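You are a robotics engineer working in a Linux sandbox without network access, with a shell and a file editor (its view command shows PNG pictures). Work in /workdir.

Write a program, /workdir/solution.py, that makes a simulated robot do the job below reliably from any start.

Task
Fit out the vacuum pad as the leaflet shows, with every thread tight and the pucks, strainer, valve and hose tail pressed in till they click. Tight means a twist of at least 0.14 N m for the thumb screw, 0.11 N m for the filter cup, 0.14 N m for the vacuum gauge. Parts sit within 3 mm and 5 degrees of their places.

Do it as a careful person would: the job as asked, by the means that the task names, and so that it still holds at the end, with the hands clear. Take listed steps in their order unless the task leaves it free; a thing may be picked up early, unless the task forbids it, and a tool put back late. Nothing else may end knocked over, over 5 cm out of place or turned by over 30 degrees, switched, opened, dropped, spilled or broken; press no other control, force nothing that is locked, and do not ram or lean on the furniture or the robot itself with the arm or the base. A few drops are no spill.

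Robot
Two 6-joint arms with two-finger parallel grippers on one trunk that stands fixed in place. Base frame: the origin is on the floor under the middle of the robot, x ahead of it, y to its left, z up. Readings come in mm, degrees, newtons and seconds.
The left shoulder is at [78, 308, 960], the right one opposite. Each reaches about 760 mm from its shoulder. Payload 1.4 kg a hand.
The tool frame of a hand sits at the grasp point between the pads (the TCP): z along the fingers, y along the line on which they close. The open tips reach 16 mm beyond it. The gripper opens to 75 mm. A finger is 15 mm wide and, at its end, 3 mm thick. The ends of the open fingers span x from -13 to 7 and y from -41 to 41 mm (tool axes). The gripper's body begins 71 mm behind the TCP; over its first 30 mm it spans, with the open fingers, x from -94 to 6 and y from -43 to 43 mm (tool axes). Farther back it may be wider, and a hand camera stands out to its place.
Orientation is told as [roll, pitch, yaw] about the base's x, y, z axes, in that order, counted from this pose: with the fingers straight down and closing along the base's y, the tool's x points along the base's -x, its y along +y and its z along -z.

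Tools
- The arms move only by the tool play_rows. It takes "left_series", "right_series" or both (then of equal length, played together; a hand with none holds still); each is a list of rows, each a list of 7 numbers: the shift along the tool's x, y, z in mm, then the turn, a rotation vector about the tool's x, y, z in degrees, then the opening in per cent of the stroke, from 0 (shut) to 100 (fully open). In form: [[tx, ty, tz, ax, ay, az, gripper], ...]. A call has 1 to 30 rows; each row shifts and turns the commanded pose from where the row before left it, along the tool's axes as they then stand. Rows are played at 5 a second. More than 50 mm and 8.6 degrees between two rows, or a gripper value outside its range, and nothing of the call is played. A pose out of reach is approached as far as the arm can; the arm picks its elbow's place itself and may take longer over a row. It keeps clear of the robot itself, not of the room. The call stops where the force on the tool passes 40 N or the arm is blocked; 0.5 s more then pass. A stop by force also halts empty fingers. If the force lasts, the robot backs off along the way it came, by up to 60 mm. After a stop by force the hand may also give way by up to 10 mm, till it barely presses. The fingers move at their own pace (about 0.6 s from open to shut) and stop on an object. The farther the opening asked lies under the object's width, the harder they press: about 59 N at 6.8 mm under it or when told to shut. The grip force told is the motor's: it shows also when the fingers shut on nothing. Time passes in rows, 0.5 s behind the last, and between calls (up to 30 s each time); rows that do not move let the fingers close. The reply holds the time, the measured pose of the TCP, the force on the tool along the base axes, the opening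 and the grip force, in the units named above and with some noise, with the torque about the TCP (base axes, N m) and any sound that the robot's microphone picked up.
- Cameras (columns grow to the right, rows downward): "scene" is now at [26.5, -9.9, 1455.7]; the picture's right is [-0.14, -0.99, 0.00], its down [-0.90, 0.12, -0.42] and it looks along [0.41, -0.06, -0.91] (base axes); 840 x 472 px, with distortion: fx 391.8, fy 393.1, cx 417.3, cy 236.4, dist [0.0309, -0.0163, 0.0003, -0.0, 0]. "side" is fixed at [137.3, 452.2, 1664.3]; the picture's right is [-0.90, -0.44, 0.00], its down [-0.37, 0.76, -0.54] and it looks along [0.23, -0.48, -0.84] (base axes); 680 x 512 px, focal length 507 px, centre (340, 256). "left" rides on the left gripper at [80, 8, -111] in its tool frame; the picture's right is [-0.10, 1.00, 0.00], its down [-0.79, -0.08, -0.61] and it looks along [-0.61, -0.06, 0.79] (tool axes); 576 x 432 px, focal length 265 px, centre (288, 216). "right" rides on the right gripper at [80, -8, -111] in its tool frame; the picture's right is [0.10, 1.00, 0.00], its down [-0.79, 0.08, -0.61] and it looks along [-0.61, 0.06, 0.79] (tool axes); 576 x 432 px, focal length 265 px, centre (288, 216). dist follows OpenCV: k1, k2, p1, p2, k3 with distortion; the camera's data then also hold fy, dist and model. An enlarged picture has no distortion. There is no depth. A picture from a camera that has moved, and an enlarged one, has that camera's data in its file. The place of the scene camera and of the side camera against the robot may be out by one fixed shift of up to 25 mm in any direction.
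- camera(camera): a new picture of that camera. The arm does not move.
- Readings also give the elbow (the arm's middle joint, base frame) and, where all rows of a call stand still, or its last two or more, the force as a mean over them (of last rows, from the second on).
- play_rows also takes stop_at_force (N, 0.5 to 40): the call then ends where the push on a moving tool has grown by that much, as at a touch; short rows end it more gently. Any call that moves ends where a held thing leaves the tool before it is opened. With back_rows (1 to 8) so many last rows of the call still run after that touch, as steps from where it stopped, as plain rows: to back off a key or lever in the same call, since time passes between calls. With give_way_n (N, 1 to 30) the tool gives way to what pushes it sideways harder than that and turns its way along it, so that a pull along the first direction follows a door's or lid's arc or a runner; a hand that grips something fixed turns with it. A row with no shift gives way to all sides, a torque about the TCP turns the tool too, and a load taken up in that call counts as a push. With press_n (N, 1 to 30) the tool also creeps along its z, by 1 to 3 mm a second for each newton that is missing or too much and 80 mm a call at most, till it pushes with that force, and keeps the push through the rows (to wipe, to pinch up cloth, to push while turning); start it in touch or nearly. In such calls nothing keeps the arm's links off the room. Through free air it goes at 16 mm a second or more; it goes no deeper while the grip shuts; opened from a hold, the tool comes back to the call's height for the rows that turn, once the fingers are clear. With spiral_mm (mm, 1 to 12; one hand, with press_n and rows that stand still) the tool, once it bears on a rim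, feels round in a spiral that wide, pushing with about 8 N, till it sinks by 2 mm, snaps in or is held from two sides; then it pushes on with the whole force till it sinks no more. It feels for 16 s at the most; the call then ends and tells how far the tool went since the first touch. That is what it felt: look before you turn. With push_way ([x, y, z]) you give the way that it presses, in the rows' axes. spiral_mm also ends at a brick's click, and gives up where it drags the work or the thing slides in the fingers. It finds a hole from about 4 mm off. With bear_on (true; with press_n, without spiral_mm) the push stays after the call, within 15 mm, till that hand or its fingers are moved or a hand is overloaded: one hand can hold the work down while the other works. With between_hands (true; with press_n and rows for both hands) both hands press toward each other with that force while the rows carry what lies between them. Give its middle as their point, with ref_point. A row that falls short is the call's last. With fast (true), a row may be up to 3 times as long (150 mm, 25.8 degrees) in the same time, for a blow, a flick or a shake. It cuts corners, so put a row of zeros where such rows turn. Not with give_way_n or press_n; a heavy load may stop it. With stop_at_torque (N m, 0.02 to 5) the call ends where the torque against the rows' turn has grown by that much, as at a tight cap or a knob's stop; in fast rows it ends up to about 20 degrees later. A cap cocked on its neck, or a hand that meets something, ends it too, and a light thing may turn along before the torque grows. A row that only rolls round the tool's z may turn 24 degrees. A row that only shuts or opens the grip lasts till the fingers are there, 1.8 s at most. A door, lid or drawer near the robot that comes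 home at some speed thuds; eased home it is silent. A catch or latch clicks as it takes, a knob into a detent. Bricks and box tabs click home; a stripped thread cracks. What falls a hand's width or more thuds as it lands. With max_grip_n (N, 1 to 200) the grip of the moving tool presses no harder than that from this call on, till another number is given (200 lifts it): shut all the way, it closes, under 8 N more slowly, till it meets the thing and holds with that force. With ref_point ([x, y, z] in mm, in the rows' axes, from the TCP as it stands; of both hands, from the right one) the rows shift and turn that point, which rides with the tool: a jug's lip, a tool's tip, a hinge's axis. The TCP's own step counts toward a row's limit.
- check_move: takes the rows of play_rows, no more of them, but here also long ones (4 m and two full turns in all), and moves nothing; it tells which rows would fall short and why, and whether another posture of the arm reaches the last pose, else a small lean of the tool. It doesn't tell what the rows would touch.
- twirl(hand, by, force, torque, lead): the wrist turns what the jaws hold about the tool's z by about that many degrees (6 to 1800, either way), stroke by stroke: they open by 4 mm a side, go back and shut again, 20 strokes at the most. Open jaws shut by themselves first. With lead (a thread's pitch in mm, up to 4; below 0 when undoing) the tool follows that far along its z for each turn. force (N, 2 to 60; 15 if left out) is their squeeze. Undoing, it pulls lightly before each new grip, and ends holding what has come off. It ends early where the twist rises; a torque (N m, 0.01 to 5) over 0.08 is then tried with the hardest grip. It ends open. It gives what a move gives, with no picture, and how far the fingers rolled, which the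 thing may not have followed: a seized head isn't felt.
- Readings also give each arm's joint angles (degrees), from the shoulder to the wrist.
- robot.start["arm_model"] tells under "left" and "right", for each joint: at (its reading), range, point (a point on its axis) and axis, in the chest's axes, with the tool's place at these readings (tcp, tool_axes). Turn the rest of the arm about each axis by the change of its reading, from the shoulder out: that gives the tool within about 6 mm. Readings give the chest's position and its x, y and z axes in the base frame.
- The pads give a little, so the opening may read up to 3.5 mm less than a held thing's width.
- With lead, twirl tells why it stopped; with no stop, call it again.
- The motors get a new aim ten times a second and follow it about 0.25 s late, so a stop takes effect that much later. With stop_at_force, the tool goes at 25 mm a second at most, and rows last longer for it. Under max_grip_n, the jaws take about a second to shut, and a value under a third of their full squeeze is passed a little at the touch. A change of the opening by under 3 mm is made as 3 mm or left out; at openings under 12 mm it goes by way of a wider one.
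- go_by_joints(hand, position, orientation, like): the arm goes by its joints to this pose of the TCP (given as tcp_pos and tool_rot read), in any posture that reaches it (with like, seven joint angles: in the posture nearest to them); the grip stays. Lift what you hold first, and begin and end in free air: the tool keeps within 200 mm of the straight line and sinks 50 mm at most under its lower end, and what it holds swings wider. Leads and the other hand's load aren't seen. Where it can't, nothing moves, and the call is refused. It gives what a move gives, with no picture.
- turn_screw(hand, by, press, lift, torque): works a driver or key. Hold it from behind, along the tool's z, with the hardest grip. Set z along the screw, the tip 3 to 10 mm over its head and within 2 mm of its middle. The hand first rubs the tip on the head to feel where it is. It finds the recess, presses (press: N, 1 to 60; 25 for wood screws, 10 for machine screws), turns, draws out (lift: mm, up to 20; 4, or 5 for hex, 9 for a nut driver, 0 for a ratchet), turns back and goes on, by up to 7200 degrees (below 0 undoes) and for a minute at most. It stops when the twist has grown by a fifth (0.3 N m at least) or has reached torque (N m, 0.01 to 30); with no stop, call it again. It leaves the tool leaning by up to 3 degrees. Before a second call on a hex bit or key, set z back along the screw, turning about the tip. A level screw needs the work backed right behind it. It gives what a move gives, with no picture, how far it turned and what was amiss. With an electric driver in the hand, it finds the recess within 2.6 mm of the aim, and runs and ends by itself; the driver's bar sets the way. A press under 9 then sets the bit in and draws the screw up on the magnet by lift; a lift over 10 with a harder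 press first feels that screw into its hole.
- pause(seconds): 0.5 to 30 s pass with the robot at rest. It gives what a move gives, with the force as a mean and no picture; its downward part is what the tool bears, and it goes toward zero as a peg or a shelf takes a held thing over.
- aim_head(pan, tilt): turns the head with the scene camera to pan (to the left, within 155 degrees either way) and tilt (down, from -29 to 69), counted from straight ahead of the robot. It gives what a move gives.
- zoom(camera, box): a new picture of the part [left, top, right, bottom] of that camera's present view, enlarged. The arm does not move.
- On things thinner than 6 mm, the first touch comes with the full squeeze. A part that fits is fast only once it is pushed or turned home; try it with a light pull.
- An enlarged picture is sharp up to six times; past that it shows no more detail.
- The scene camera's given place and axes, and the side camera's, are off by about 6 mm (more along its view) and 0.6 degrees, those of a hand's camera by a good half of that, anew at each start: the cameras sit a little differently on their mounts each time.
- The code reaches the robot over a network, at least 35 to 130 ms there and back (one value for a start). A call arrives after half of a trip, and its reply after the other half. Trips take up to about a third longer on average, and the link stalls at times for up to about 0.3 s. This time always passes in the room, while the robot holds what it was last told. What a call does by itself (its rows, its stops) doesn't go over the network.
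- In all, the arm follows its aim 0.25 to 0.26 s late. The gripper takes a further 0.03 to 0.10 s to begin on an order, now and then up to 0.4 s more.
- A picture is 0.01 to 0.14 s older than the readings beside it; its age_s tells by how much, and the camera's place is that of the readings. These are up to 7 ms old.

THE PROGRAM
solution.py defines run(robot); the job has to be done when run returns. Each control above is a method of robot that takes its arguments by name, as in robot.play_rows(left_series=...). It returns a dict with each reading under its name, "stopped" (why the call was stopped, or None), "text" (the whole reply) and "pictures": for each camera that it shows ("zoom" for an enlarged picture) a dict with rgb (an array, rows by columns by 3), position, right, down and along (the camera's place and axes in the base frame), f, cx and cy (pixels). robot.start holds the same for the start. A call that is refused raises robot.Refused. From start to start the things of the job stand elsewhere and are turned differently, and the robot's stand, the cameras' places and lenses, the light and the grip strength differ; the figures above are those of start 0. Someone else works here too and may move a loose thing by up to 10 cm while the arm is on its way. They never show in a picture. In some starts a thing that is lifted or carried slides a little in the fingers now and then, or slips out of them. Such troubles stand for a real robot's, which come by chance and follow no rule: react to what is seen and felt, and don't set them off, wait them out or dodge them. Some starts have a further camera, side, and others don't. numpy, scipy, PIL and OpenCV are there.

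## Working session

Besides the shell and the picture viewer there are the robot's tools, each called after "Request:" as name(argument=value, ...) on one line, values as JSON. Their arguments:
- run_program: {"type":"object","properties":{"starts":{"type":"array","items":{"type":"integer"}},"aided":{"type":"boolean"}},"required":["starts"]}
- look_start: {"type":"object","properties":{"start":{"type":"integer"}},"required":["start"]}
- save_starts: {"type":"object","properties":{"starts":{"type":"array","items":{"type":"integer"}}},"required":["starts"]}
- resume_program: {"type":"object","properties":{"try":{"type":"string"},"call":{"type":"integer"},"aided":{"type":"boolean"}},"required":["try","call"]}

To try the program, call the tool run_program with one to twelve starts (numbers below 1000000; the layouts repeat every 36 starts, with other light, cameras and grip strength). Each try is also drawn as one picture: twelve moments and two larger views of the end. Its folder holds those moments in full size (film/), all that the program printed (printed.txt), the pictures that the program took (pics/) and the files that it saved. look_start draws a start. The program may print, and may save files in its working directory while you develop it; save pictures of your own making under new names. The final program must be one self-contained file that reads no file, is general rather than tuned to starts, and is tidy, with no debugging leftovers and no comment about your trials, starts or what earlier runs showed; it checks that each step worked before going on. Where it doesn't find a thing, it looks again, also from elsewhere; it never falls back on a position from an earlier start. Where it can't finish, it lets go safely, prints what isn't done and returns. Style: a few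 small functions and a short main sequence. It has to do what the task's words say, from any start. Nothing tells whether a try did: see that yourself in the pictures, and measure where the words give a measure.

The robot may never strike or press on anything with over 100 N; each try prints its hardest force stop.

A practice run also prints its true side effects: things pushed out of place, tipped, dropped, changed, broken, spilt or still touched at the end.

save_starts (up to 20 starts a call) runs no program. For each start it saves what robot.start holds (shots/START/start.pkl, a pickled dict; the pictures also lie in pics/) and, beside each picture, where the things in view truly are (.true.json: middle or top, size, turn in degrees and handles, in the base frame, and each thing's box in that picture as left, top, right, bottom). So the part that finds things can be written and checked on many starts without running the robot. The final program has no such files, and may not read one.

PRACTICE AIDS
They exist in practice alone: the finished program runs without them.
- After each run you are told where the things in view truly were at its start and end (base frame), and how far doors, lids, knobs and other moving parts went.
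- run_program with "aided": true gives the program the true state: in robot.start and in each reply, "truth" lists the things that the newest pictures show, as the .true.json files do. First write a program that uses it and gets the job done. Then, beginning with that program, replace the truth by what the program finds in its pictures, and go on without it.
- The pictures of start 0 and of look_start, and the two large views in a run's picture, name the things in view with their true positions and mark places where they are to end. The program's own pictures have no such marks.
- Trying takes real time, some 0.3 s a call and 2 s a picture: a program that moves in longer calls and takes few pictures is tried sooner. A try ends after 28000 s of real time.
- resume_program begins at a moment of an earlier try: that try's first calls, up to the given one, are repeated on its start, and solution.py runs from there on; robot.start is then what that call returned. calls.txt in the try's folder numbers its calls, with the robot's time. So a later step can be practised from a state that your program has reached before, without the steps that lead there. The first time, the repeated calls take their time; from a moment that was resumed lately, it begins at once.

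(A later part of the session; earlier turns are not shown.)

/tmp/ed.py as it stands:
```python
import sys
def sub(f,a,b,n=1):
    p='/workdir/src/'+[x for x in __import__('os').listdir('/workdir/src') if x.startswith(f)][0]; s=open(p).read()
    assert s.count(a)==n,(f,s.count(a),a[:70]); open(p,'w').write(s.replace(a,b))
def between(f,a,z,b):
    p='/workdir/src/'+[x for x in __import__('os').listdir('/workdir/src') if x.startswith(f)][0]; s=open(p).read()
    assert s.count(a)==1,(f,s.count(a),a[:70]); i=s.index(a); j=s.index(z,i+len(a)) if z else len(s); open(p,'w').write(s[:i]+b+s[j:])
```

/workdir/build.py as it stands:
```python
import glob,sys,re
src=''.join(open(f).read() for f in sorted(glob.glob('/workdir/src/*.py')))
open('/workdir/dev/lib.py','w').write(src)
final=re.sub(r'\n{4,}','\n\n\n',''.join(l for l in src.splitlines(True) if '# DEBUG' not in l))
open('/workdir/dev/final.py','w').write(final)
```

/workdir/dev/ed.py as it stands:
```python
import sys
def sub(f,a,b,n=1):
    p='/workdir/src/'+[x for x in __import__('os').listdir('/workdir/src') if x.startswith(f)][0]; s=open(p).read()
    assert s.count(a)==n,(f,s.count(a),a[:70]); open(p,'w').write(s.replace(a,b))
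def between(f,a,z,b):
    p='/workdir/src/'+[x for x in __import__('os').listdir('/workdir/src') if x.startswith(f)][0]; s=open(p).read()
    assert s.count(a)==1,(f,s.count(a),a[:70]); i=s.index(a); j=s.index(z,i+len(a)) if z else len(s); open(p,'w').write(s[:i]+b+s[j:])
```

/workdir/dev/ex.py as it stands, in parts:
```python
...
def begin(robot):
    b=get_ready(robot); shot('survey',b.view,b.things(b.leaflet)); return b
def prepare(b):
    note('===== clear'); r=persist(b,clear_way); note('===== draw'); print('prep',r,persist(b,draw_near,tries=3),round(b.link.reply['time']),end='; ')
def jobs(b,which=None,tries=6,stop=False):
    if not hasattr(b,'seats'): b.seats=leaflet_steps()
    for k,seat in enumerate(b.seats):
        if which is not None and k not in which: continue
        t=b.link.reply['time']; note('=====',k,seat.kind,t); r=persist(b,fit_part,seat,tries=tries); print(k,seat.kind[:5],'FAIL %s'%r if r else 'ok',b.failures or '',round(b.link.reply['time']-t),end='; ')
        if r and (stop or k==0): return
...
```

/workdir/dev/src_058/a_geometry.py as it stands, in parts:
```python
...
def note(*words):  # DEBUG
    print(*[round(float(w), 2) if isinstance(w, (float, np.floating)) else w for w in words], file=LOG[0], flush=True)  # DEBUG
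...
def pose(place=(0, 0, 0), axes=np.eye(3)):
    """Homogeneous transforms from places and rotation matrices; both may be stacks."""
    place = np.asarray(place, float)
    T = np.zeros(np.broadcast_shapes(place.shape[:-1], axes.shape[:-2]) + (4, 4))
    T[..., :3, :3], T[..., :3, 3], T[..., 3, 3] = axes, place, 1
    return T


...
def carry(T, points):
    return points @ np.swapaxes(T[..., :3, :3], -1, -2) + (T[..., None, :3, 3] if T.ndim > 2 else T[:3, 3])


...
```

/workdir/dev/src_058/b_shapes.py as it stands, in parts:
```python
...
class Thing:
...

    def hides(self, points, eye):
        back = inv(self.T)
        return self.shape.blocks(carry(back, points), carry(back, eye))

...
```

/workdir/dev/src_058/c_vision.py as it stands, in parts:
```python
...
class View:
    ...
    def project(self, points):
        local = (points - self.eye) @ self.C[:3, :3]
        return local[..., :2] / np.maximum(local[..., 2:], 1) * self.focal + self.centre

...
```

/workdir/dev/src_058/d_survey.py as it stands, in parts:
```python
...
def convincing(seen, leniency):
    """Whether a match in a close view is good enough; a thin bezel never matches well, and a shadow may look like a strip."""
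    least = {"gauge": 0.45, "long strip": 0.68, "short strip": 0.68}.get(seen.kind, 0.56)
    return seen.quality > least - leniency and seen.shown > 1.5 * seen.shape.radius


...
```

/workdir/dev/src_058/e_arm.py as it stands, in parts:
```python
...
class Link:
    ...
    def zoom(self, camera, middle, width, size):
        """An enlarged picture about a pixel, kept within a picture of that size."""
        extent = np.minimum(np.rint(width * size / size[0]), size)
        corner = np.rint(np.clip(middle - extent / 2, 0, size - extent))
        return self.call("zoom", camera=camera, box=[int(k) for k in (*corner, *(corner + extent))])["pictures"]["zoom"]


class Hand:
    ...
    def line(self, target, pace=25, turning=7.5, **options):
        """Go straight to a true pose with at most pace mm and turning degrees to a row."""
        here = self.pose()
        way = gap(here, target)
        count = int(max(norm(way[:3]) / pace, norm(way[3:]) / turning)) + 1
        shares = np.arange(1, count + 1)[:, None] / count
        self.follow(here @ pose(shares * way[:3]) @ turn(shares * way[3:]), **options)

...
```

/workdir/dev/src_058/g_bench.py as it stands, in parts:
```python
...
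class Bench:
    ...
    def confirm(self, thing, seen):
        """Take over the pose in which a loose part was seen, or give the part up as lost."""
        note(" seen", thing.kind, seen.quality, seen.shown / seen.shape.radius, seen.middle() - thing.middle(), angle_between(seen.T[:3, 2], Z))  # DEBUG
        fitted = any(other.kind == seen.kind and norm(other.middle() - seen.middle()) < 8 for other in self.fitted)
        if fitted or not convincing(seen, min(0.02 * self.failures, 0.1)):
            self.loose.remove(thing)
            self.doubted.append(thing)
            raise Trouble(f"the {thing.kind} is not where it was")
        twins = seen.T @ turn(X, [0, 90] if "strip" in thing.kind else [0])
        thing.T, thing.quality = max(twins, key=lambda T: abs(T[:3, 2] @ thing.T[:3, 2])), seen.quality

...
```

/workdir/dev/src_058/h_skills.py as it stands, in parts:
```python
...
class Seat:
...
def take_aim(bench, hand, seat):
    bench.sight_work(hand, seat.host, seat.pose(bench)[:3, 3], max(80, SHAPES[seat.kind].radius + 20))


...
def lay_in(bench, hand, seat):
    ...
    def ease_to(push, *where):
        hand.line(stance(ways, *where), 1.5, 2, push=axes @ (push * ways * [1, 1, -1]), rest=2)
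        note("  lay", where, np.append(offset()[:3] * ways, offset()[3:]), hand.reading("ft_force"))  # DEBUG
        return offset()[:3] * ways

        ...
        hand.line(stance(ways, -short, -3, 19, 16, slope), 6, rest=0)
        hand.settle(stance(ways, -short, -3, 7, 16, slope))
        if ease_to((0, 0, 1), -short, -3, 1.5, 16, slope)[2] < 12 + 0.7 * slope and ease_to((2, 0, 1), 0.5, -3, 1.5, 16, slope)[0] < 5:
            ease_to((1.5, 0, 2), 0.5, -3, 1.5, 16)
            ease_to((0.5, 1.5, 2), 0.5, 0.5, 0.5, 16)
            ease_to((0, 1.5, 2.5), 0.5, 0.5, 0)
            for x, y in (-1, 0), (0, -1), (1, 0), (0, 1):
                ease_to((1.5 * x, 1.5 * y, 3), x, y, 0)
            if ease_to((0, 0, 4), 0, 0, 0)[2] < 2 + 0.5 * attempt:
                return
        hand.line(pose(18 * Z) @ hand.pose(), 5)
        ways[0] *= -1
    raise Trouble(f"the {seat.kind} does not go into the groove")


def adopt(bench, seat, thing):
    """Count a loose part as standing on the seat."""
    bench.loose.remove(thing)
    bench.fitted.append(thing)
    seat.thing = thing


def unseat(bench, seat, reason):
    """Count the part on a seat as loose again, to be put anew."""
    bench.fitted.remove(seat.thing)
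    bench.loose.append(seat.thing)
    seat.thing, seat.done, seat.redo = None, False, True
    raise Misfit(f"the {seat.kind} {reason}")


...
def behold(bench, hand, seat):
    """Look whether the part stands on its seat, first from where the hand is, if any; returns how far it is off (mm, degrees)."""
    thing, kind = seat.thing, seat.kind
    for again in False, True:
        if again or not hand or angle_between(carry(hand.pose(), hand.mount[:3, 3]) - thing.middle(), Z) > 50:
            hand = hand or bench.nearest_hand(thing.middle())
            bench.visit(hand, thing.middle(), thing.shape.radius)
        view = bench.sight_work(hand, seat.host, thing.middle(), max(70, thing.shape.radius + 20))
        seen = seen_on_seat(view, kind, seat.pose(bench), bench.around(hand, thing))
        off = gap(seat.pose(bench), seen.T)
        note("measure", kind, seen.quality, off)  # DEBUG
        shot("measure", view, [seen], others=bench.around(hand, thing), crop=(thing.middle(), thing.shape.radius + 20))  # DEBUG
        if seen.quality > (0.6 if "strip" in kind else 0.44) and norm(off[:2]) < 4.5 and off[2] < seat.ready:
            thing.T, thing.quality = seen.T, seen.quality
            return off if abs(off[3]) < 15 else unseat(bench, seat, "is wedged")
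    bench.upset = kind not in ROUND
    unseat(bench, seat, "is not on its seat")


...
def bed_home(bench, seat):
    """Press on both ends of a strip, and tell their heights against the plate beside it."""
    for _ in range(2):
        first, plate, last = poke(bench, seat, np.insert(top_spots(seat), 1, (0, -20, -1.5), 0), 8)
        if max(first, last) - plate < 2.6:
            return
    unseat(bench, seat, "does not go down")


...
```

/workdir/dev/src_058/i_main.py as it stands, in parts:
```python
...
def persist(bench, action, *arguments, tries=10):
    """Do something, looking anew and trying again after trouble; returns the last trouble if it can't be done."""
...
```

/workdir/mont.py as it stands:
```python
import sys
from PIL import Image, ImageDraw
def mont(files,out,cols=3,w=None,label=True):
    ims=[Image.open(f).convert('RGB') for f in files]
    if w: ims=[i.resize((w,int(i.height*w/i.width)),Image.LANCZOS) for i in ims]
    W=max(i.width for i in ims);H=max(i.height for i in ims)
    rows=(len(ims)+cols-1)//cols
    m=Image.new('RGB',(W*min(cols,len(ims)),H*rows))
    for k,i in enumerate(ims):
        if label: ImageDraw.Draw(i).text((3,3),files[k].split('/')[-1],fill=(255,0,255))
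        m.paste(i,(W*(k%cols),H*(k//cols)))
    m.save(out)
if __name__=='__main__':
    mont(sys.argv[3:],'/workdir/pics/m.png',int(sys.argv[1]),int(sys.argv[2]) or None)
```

```bash
cd /workdir; rm -rf dev/src_059; cp -r src dev/src_059; cd dev; cat > r1.py <<'EOF'
from ed import *
sub('h_','''            if ease_to((0, 0, 4), 0, 0, 0)[2] < 2 + 0.5 * attempt:
                return
''','''            if ease_to((0, 0, 4), 0, 0, 0)[2] < 2 + 0.5 * attempt:
                return seat.kind == "short strip" and leave_play(bench, hand, seat)
''')
sub('h_','''def adopt(bench, seat, thing):''','''def leave_play(bench, hand, seat):
    """Slide the held strip against its neighbours at both ends, then bed it midway, where it bears on neither."""
    start, along = hand.pose(), seat.pose(bench)[:3, 0]
    middle = carry(inv(start), seat.pose(bench)[:3, 3])

    def slide(distance, push):
        hand.line(pose(distance * along + 2.5 * Z) @ start, 1.5, push=push * along, rest=2)
        if not push:
            hand.line(pose(distance * along) @ start, 1, push=-2 * Z, rest=2)
        take_aim(bench, hand, seat)
        note("  play", distance, push, carry(inv(seat.pose(bench)) @ hand.pose(), middle), (hand.pose() - start)[:3, 3] @ seat.pose(bench)[:3, :3])  # DEBUG
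        return carry(inv(seat.pose(bench)) @ hand.pose(), middle)[0]

    aim = midway = (slide(-2.5, -1.2) + slide(2.5, 1.2)) / 2
    for _ in range(6):
        off = slide(aim, 0) - midway
        if abs(off) < 0.6:
            break
        aim -= 0.8 * off


def adopt(bench, seat, thing):''')
sub('h_','(0.6 if "strip" in kind else 0.44)','(0.5 if "strip" in kind else 0.44)')
sub('h_','''        if max(first, last) - plate < 2.6:
            return
''','''        if min(first, last) - plate < -5:
            bench.upset = True
            unseat(bench, seat, "is not on its seat")
        if max(first, last) - plate < 2.6:
            return
''')
sub('b_','''    def hides(self, points, eye):''','''    def holds(self, point, margin):
        """Whether a point lies within a margin of the box around the thing."""
        return (abs(carry(inv(self.T), point) - self.shape.middle) < np.ptp(self.shape.corners, axis=0) / 2 + margin).all()

    def hides(self, points, eye):''')
sub('g_','''        fitted = any(other.kind == seen.kind and norm(other.middle() - seen.middle()) < 8 for other in self.fitted)
        if fitted or not convincing(seen, min(0.02 * self.failures, 0.1)):''','''        fitted = any(other.kind[-5:] == seen.kind[-5:] and other.holds(seen.middle(), 1) for other in self.fitted)
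        on_pad = "strip" in seen.kind and self.pad.holds(seen.middle() - 20 * Z, 5)
        if fitted or not convincing(seen, max(min(0.02 * self.failures, 0.1), 0.12 * on_pad)):''')
EOF
python3 r1.py; cd ..; python3 build.py; cat > solution.py <<'EOF'
import sys; sys.path.insert(0,'/workdir/dev')
from ex import *
@safe
def run(robot):
    b=begin(robot); prepare(b); jobs(b,[8,9,10,11]); persist(b,review,b.seats,tries=2); persist(b,stand_back,tries=2)
    px=b.head.project(b.pad.T[:3,3]); z=b.link.zoom('scene',px,140,b.head.size); cv2.imwrite('plate.png',z['rgb'][...,::-1])
EOF
```

```text
(no output)
```

Request:
run_program(starts=[28,13,29])

```text
start 28: the program ran to its end; ended at 747 s after 590 calls; force stops 0; side effects: none; picture: runs/060_start28/film.png
truly, at the start (base frame, mm): vacuum pad middle [530.0, -40.0, 758.0], turned -90.0 degrees; long seal strip middle [560.0, 330.0, 764.0], turned -90.0 degrees; long seal strip middle [560.0, 286.0, 764.0], turned -90.0 degrees; short seal strip middle [560.0, 242.0, 764.0], turned -90.0 degrees; short seal strip middle [560.0, 198.0, 764.0], turned -90.0 degrees; wooden fence middle [560.0, 150.0, 770.0], turned 0.0 degrees; manifold block middle [657.0, -378.0, 778.0], turned -6.0 degrees; filter cartridge middle [520.0, -278.0, 770.0], turned 18.0 degrees; thumb screw middle [554.0, -470.0, 748.0], turned -55.0 degrees; thumb screw middle [375.0, -464.0, 748.0], turned 176.0 degrees; bronze strainer middle [420.0, -295.0, 758.0], turned -90.0 degrees; support puck middle [514.0, 403.0, 748.0], turned 29.0 degrees; support puck middle [415.0, 390.0, 748.0], turned 176.0 degrees; support puck middle [420.0, 215.0, 757.0], turned -90.0 degrees; support puck middle [404.0, 121.0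, 757.0], turned 75.0 degrees; filter cup middle [572.0, -240.0, 778.0], turned -90.0 degrees
truly, at the end (base frame, mm): vacuum pad middle [414.0, -39.0, 758.0], turned -89.0 degrees; long seal strip middle [401.0, -52.0, 779.0], turned -89.0 degrees; long seal strip middle [398.0, 69.0, 779.0], turned -89.0 degrees; short seal strip middle [324.0, 8.0, 779.0], turned -179.0 degrees; short seal strip middle [474.0, 10.0, 779.0], turned -179.0 degrees; wooden fence middle [560.0, 150.0, 770.0], turned 0.0 degrees; manifold block middle [657.0, -378.0, 778.0], turned -6.0 degrees; filter cartridge middle [520.0, -278.0, 770.0], turned 18.0 degrees; thumb screw middle [554.0, -470.0, 748.0], turned -55.0 degrees; thumb screw middle [375.0, -464.0, 748.0], turned 176.0 degrees; bronze strainer middle [420.0, -295.0, 758.0], turned -90.0 degrees; support puck middle [514.0, 403.0, 748.0], turned 29.0 degrees; support puck middle [415.0, 390.0, 748.0], turned 176.0 degrees; support puck middle [420.0, 215.0, 757.0], turned -90.0 degrees; support puck middle [404.0, 121.0, 757.0], turned 75.0 degrees; filter cup middle [572.0, -240.0, 778.0], turned -90.0 degrees
prep None None 142; 8 long  ok  107; 9 long  ok  170; 10 short ok  133; 11 short ok  118; cpu 73

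start 13: the program ran to its end; ended at 637 s after 479 calls; force stops 0; side effects: none; picture: runs/060_start13/film.png
truly, at the start (base frame, mm): vacuum pad middle [406.0, -88.0, 758.0], turned -85.0 degrees; long seal strip middle [507.0, 323.0, 746.0], turned 162.0 degrees; long seal strip middle [410.0, 236.0, 764.0], turned -90.0 degrees; short seal strip middle [294.0, 192.0, 764.0], turned 163.0 degrees; short seal strip middle [410.0, 148.0, 764.0], turned -90.0 degrees; wooden fence middle [410.0, 100.0, 770.0], turned 0.0 degrees; manifold block middle [420.0, -492.0, 778.0], turned -22.0 degrees; filter cartridge middle [385.0, -337.0, 770.0], turned 129.0 degrees; thumb screw middle [270.0, -400.0, 767.0], turned -90.0 degrees; thumb screw middle [291.0, -545.0, 748.0], turned -114.0 degrees; bronze strainer middle [270.0, -345.0, 758.0], turned -90.0 degrees; support puck middle [319.0, 357.0, 748.0], turned 2.0 degrees; support puck middle [365.0, 349.0, 748.0], turned 126.0 degrees; support puck middle [227.0, 248.0, 748.0], turned 62.0 degrees; support puck middle [270.0, 115.0, 757.0], turned -90.0 degrees; filter cup middle [368.0, -268.0, 778.0], turned -5.0 degrees
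truly, at the end (base frame, mm): vacuum pad middle [376.0, -88.0, 758.0], turned -85.0 degrees; long seal strip middle [362.0, -102.0, 779.0], turned -85.0 degrees; long seal strip middle [353.0, 19.0, 779.0], turned -85.0 degrees; short seal strip middle [432.0, -34.0, 779.0], turned -175.0 degrees; short seal strip middle [283.0, -47.0, 779.0], turned -175.0 degrees; wooden fence middle [410.0, 100.0, 770.0], turned 0.0 degrees; manifold block middle [420.0, -492.0, 778.0], turned -22.0 degrees; filter cartridge middle [385.0, -337.0, 770.0], turned 129.0 degrees; thumb screw middle [270.0, -400.0, 767.0], turned -90.0 degrees; thumb screw middle [291.0, -545.0, 748.0], turned -114.0 degrees; bronze strainer middle [270.0, -345.0, 758.0], turned -90.0 degrees; support puck middle [319.0, 357.0, 748.0], turned 2.0 degrees; support puck middle [365.0, 349.0, 748.0], turned 126.0 degrees; support puck middle [227.0, 248.0, 748.0], turned 62.0 degrees; support puck middle [270.0, 115.0, 757.0], turned -90.0 degrees; filter cup middle [368.0, -268.0, 778.0], turned -5.0 degrees
prep None None 152; 8 long  ok  96; 9 long  ok  140; 10 short ok  108; 11 short ok  113; cpu 82

start 29: the program ran to its end; ended at 665 s after 506 calls; force stops 0; side effects: none; picture: runs/060_start29/film.png
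truly, at the start (base frame, mm): vacuum pad middle [424.0, -27.0, 758.0], turned -90.0 degrees; long seal strip middle [470.0, 334.0, 764.0], turned -91.0 degrees; long seal strip middle [469.0, 290.0, 764.0], turned -91.0 degrees; short seal strip middle [468.0, 246.0, 764.0], turned -91.0 degrees; short seal strip middle [467.0, 202.0, 764.0], turned -91.0 degrees; wooden fence middle [466.0, 154.0, 770.0], turned -1.0 degrees; manifold block middle [453.0, -382.0, 778.0], turned -4.0 degrees; filter cartridge middle [297.0, -188.0, 752.0], turned -123.0 degrees; thumb screw middle [320.0, -350.0, 767.0], turned -90.0 degrees; thumb screw middle [319.0, -460.0, 748.0], turned -7.0 degrees; bronze strainer middle [320.0, -295.0, 758.0], turned -90.0 degrees; support puck middle [337.0, 418.0, 748.0], turned -84.0 degrees; support puck middle [329.0, 272.0, 757.0], turned -91.0 degrees; support puck middle [280.0, 343.0, 748.0], turned 157.0 degrees; support puck middle [327.0, 172.0, 757.0], turned -91.0 degrees; filter cup middle [472.0, -240.0, 778.0], turned -90.0 degrees
truly, at the end (base frame, mm): vacuum pad middle [381.0, -26.0, 758.0], turned -90.0 degrees; long seal strip middle [368.0, 82.0, 779.0], turned -90.0 degrees; long seal strip middle [367.0, -39.0, 779.0], turned -90.0 degrees; short seal strip middle [443.0, 22.0, 779.0], turned 180.0 degrees; short seal strip middle [292.0, 21.0, 779.0], turned 180.0 degrees; wooden fence middle [466.0, 154.0, 770.0], turned -1.0 degrees; manifold block middle [453.0, -382.0, 778.0], turned -4.0 degrees; filter cartridge middle [297.0, -188.0, 752.0], turned -123.0 degrees; thumb screw middle [320.0, -350.0, 767.0], turned -90.0 degrees; thumb screw middle [319.0, -460.0, 748.0], turned -7.0 degrees; bronze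 strainer middle [320.0, -295.0, 758.0], turned -90.0 degrees; support puck middle [337.0, 418.0, 748.0], turned -84.0 degrees; support puck middle [329.0, 272.0, 757.0], turned -91.0 degrees; support puck middle [280.0, 343.0, 748.0], turned 157.0 degrees; support puck middle [327.0, 172.0, 757.0], turned -91.0 degrees; filter cup middle [529.0, -291.0, 778.0], turned -106.0 degrees
prep None None 188; 8 long  ok  103; 9 long  ok  91; 10 short ok  114; 11 short ok  98; cpu 78
```

```bash
cd /workdir; for s in 28 13 29; do echo S$s; grep -E "===== 1[01]|  play|measure|TROUBLE" runs/060_start$s/log.txt | grep -v '#' | cut -c1-150; done; python3 mont.py 3 640 runs/060_start28/plate.png runs/060_start13/plate.png runs/060_start29/plate.png
```

```text
S28
measure long strip 0.82 [-0.6 -0.2  0.5  0.  -0.2 -0.1]
measure long strip 0.7 [-0.3  0.2  0.5 -0.   0.2 -0.1]
===== 10 short strip 419.0
  play -2.5 -1.2 [-0.7 -0.5  1. ] [-2.7  0.7  1.5]
  play 2.5 1.2 [2.4 0.8 2.5] [ 3.5 -0.4  2.3]
  play 0.88 0 [0.5 0.1 0.9] [ 0.7 -0.3  0.4]
measure short strip 0.72 [0.7 0.9 0.  0.  0.  0. ]
===== 11 short strip 551.8
  play -2.5 -1.2 [-1.2  0.6  1.6] [-3.5  1.   1.6]
  play 2.5 1.2 [0.2 1.3 0.4] [ 2.2 -0.1  0.9]
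  play -0.49 0 [2.  1.3 0.5] [0.4 1.  0.2]
  play -2.5 0 [-1.2  0.7  0. ] [-1.3  0.9 -0. ]
  play -1.97 0 [-1.4  1.1 -0. ] [-0.7  0.8  0. ]
  play -1.25 0 [-1.5  1.1  0.1] [-0.8  0.4  0.3]
  play -0.43 0 [-1.2  1.2 -0. ] [-0.4  0.4  0.2]
  play 0.17 0 [-0.8  1.3  0. ] [-0.   0.5  0.1]
measure short strip 0.83 [ 3.7  0.6  0.7  0.  -0.1 -0. ]
measure long strip 0.81 [-0.3  0.4  0.8  0.5  0.2 -0.1]
measure long strip 0.77 [-0.4  0.1  0.5 -0.2 -0.1  0.1]
measure short strip 0.87 [-0.1  0.4 -0.   0.3  0.5  0.2]
measure short strip 0.85 [-0.3  0.8 -0.4 -0.  -0.6 -0. ]
S13
measure long strip 0.87 [-0.5 -0.4  0.5  0.  -0.2  0.2]
measure long strip 0.83 [-0.2  0.2  0.6  0.  -0.4 -0.1]
===== 10 short strip 388.3
  play -2.5 -1.2 [-0.8 -1.2  0.8] [-3.3  1.   1.2]
  play 2.5 1.2 [0.4 0.1 2.4] [ 2.8 -0.4  2.5]
  play -0.2 0 [1.2 0.2 0.7] [0.7 0.2 0.7]
  play -1.29 0 [ 0.2 -0.7  0.8] [-0.9 -0.1  0.7]
measure short strip 0.86 [ 0.3 -0.5 -0.2  0.  -0.  -0.1]
===== 11 short strip 496.4
  play -2.5 -1.2 [-1.8  0.7  2.4] [-2.9  1.1  2.6]
  play 2.5 1.2 [1.  1.1 1.9] [ 3.  -0.5  2.9]
  play -0.36 0 [-1.7  0.1  0.5] [-1.3 -0.4  0.3]
  play 0.71 0 [0.4 1.2 0.2] [0.8 0.9 0.4]
  play 0.1 0 [-1.   0.6  0.4] [-0.5  0.1  0.5]
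  play 0.6 0 [-1.8  0.4  0.6] [-1.  -0.5  0.7]
  play 1.76 0 [-0.1  1.2  0.2] [0.6 0.2 0.3]
measure short strip 0.87 [-0.2  0.7 -0.1 -0.  -0.3  0. ]
measure long strip 0.86 [-0.5  0.5  0.9  0.3  0.  -0. ]
measure long strip 0.87 [ 0.5  0.3  0.6 -0.3  0.  -0. ]
measure short strip 0.88 [-1.2  0.3 -0.2  0.5 -0.5 -0.1]
measure short strip 0.86 [ 1.   0.8 -0.1 -0.   0.2  0. ]
S29
measure long strip 0.6 [-0.9  1.2  0.9 -0.  -0.8  0.1]
measure long strip 0.72 [-0.8  0.2  0.6  0.  -0.  -0. ]
===== 10 short strip 382.6
  play -2.5 -1.2 [-1.2  0.2  0.3] [-1.9  0.1  1.1]
  play 2.5 1.2 [1.8 0.5 1.9] [ 4.3 -1.3  2.4]
  play 0.33 0 [-0.8 -0.8  0.3] [ 0.3 -1.9  0.3]
  play 1.23 0 [-0.3 -0.1  0.3] [ 0.7 -1.1  0.3]
  play 1.76 0 [-0.4  0.1  0.3] [ 1.2 -1.2  0.3]
  play 2.31 0 [-0.2  0.2  0.2] [ 1.2 -1.1  0.4]
measure short strip 0.75 [ 0.3  1.   0.1 -0.   0.4  0. ]
===== 11 short strip 496.8
  play -2.5 -1.2 [-1.3 -0.   1.8] [-3.2  0.4  1.5]
  play 2.5 1.2 [0.8 0.5 2.3] [ 3.  -0.4  2.5]
  play -0.23 0 [-0.7  0.6  1.1] [-1.  -0.4  0.4]
measure short strip 0.87 [-1.6  0.5  0.4  0.1 -0.5 -0.2]
measure long strip 0.82 [0.9 0.7 0.6 0.1 0.4 0. ]
measure long strip 0.86 [-0.6  0.   0.3 -0.4 -0.1  0.1]
measure short strip 0.78 [-0.8  0.6  0.4  0.2 -0.1  0.1]
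measure short strip 0.91 [-0.5  0.1  0.1 -0.2  0.3 -0.1]
```

View /workdir/pics/m.png

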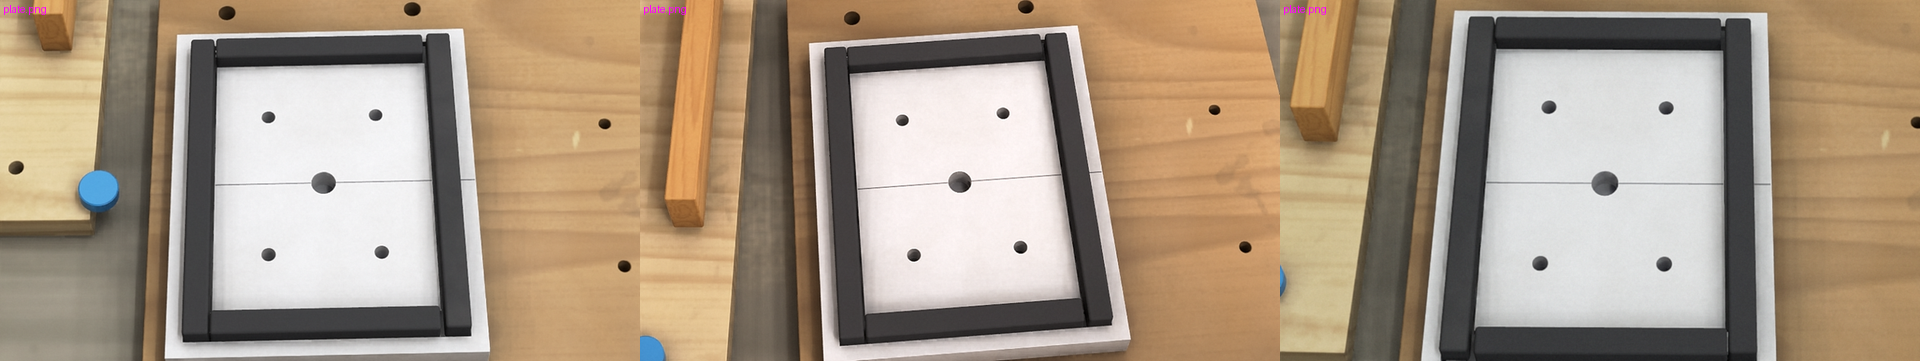

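```bash
cd /workdir; python3 - <<'EOF'
import cv2,numpy as np
C={28:[(215,48),(425,46),(212,322),(443,320)],13:[(208,58),(405,45),(223,328),(445,308)],29:[(213,32),(443,33),(192,343),(449,343)]}
rows=[]
for s,cs in C.items():
    im=cv2.imread(f'runs/060_start{s}/plate.png'); k=im.shape[1]/640
    im=cv2.copyMakeBorder(im,60,60,60,60,cv2.BORDER_CONSTANT)
    rows.append(np.hstack([cv2.resize(np.clip(im[int(y*k)+20:int(y*k)+100,int(x*k)+20:int(x*k)+100]*2.5,0,255).astype(np.uint8),(360,360),interpolation=cv2.INTER_CUBIC) for x,y in cs]))
cv2.imwrite('pics/m.png',np.vstack(rows))
EOF
```

```text
(no output)
```

View /workdir/pics/m.png

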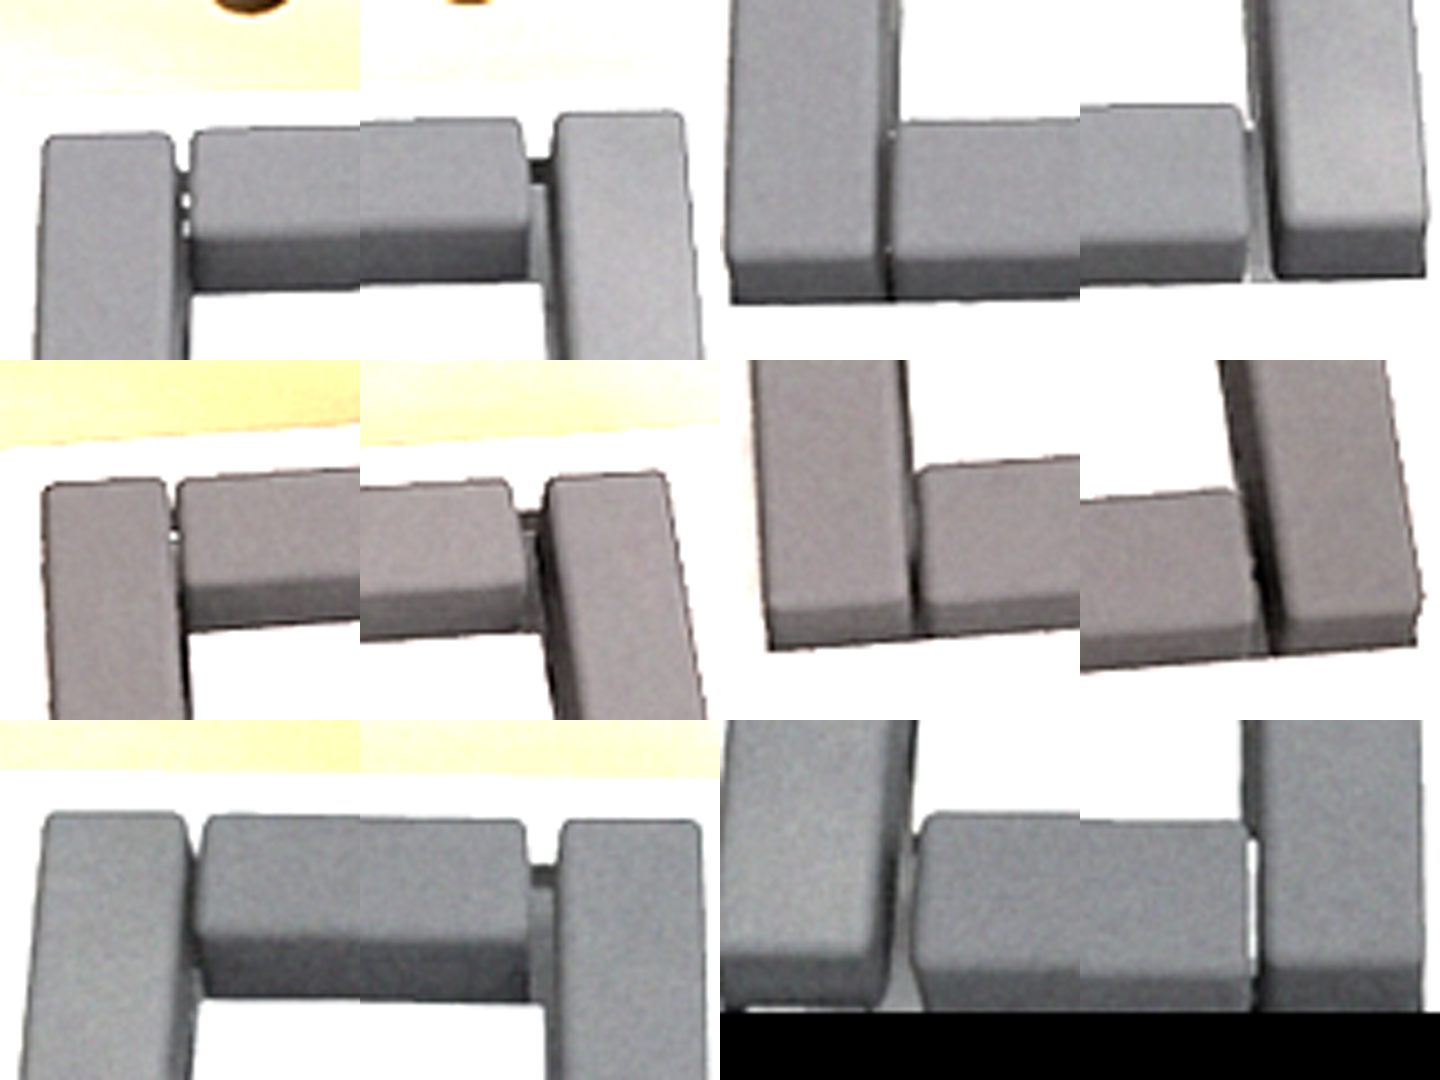

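```bash
cd /workdir; ls runs/059_start13/mon | wc -l; grep CHANGE runs/059_start13/mon.txt | cut -c1-200 | head; grep CHANGE runs/059_start28/mon.txt | cut -c1-220 | head -5;  python3 - <<'EOF'
import cv2,numpy as np
im=cv2.imread('runs/059_start13/mon/0015.jpg'); print(im.shape)
h,w=im.shape[:2]
cv2.imwrite('pics/m.png',cv2.resize(np.clip(im[h//2-210:h//2+210,w//2-210:w//2+210]*2.5,0,255).astype(np.uint8),None,fx=3,fy=3,interpolation=cv2.INTER_CUBIC))
EOF
```

```text
527
16 1077.2 press_home>poke>line>follow [0.6, -0.6, -0.2] [0.1, 0.1, 6.0]  CHANGE long[[1, -2, 3, 0, -49], [0, 0, 0, 0, 0]] shor[[0, 1, 2, -1, -25], [0, 0, 0, 0, 0]]
22 1085.9 press_home>poke>press>follow [-0.4, -0.4, 0.7] [-0.5, 0.1, 6.3]  CHANGE long[[0, 0, 0, 0, -1], [0, 0, 0, 0, 0]]
31 1121.4 fit_part>peck_in>line>follow [-0.5, -0.3, 0.7] [1.6, 0.5, 2.6]  CHANGE vacu[[-1, 0, 0, 0, 0]]
53 1157.0 screw_home>twist>stroke>follow [-0.7, -0.5, -0.3] [0.8, -0.6, 0.7]  CHANGE shor[[0, 0, 0, 0, 1], [0, 0, 0, 0, 0]]
125 1249.3 fit_part>screw_home>twist>grip [-1.0, 0.3, -0.7] [1.3, 1.4, -0.7]  CHANGE long[[-2, -19, 0, 181, -123], [0, 0, 0, 0, 0]] shor[[0, 0, 0, 0, 0], [0, -5, 0, 0, 0]]
126 1250.3 screw_home>twist>stroke>follow [0.4, 0.1, -0.8] [0.0, -1.5, 1.7]  CHANGE long[[0, 0, 0, 0, 4], [0, 0, 0, 0, 0]]
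140 1271.7 cycle>twist>stroke>follow [0.6, 0.3, 0.3] [-3.3, -0.6, 0.9]  CHANGE long[[-1, 0, 0, 0, 0], [0, 0, 0, 0, 0]]
216 1365.1 cycle>twist>stroke>follow [0.3, 0.6, 1.2] [2.7, 0.6, 4.2]  CHANGE shor[[0, 0, 0, 1, 0], [0, 0, 0, 0, 0]]
267 1436.0 cycle>twist>stroke>follow [-0.7, 0.2, -0.8] [-1.1, -0.4, 0.4]  CHANGE shor[[0, 0, 0, 0, 1], [0, 0, 0, 0, 0]]
280 1452.0 cycle>twist>stroke>follow [-0.1, 0.0, 0.5] [-0.6, 1.1, -0.1]  CHANGE shor[[0, 0, 0, 0, 0], [0, -3, 0, 0, 0]]
4 1204.2 fit_part>peck_in>dip>follow [1.5, 0.3, 1.0] [0.0, 0.7, 1.4]  CHANGE shor[[0, 0, 0, 0, 0], [0, 0, 0, 1, 0]]
5 1205.4 fit_part>peck_in>dip>follow [0.4, 0.8, 0.2] [0.1, -0.8, 2.2]  CHANGE shor[[0, 0, 0, 0, 0], [0, 0, 0, 1, 0]]
6 1207.7 fit_part>peck_in>dip>follow [1.4, 0.9, 0.5] [-0.3, 0.6, 2.0]  CHANGE shor[[0, 0, 0, 0, 0], [0, 0, 0, -1, 0]]
7 1208.9 fit_part>peck_in>dip>follow [0.8, -0.3, 0.8] [-0.5, 0.8, 3.4]  CHANGE shor[[0, 0, 0, 0, 0], [0, 0, 0, 1, 0]]
8 1210.0 fit_part>peck_in>line>follow [0.2, 0.3, 0.1] [-1.0, -0.8, 0.1]  CHANGE shor[[0, 0, 0, 0, 0], [0, 0, 0, -1, 0]]
(475, 840, 3)
```

View /workdir/pics/m.png

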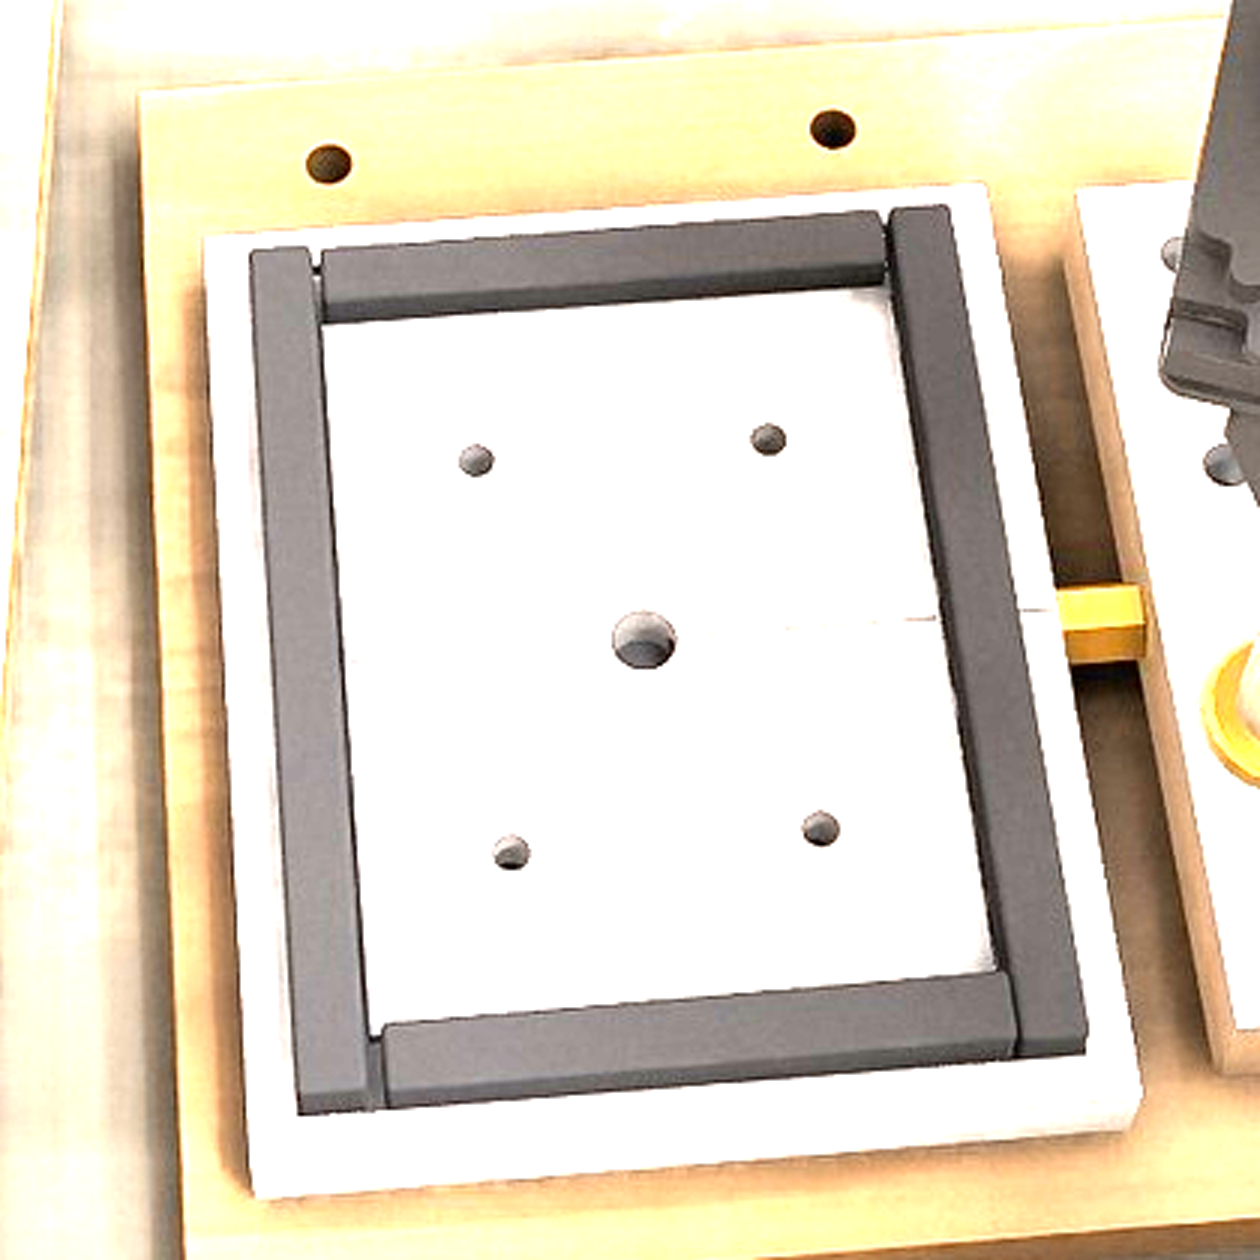

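```bash
cd /workdir/dev; cat > r2.py <<'EOF'
from ed import *
between('h_','    aim = midway = (slide','\n\ndef adopt','''    reached = [slide(-2.5, -2), slide(2.5, 2)]
    aim = np.mean(reached)
    for _ in range(6):
        reached.append(slide(aim, 0))
        off = reached[-1] - (min(reached) + max(reached)) / 2
        if abs(off) < 0.6:
            break
        aim -= 0.8 * off
''')
EOF
python3 r2.py; cd ..; python3 build.py; cp dev/final.py solution.py; cp dev/final.py dev/final_061.py; python3 -c "import solution"; grep -n "note(\|shot(" solution.py | head; sed -n '/^def leave_play/,/^def adopt/p' solution.py
```

```text
def leave_play(bench, hand, seat):
    """Slide the held strip against its neighbours at both ends, then bed it midway, where it bears on neither."""
    start, along = hand.pose(), seat.pose(bench)[:3, 0]
    middle = carry(inv(start), seat.pose(bench)[:3, 3])

    def slide(distance, push):
        hand.line(pose(distance * along + 2.5 * Z) @ start, 1.5, push=push * along, rest=2)
        if not push:
            hand.line(pose(distance * along) @ start, 1, push=-2 * Z, rest=2)
        take_aim(bench, hand, seat)
        return carry(inv(seat.pose(bench)) @ hand.pose(), middle)[0]

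    reached = [slide(-2.5, -2), slide(2.5, 2)]
    aim = np.mean(reached)
    for _ in range(6):
        reached.append(slide(aim, 0))
        off = reached[-1] - (min(reached) + max(reached)) / 2
        if abs(off) < 0.6:
            break
        aim -= 0.8 * off


def adopt(bench, seat, thing):
```

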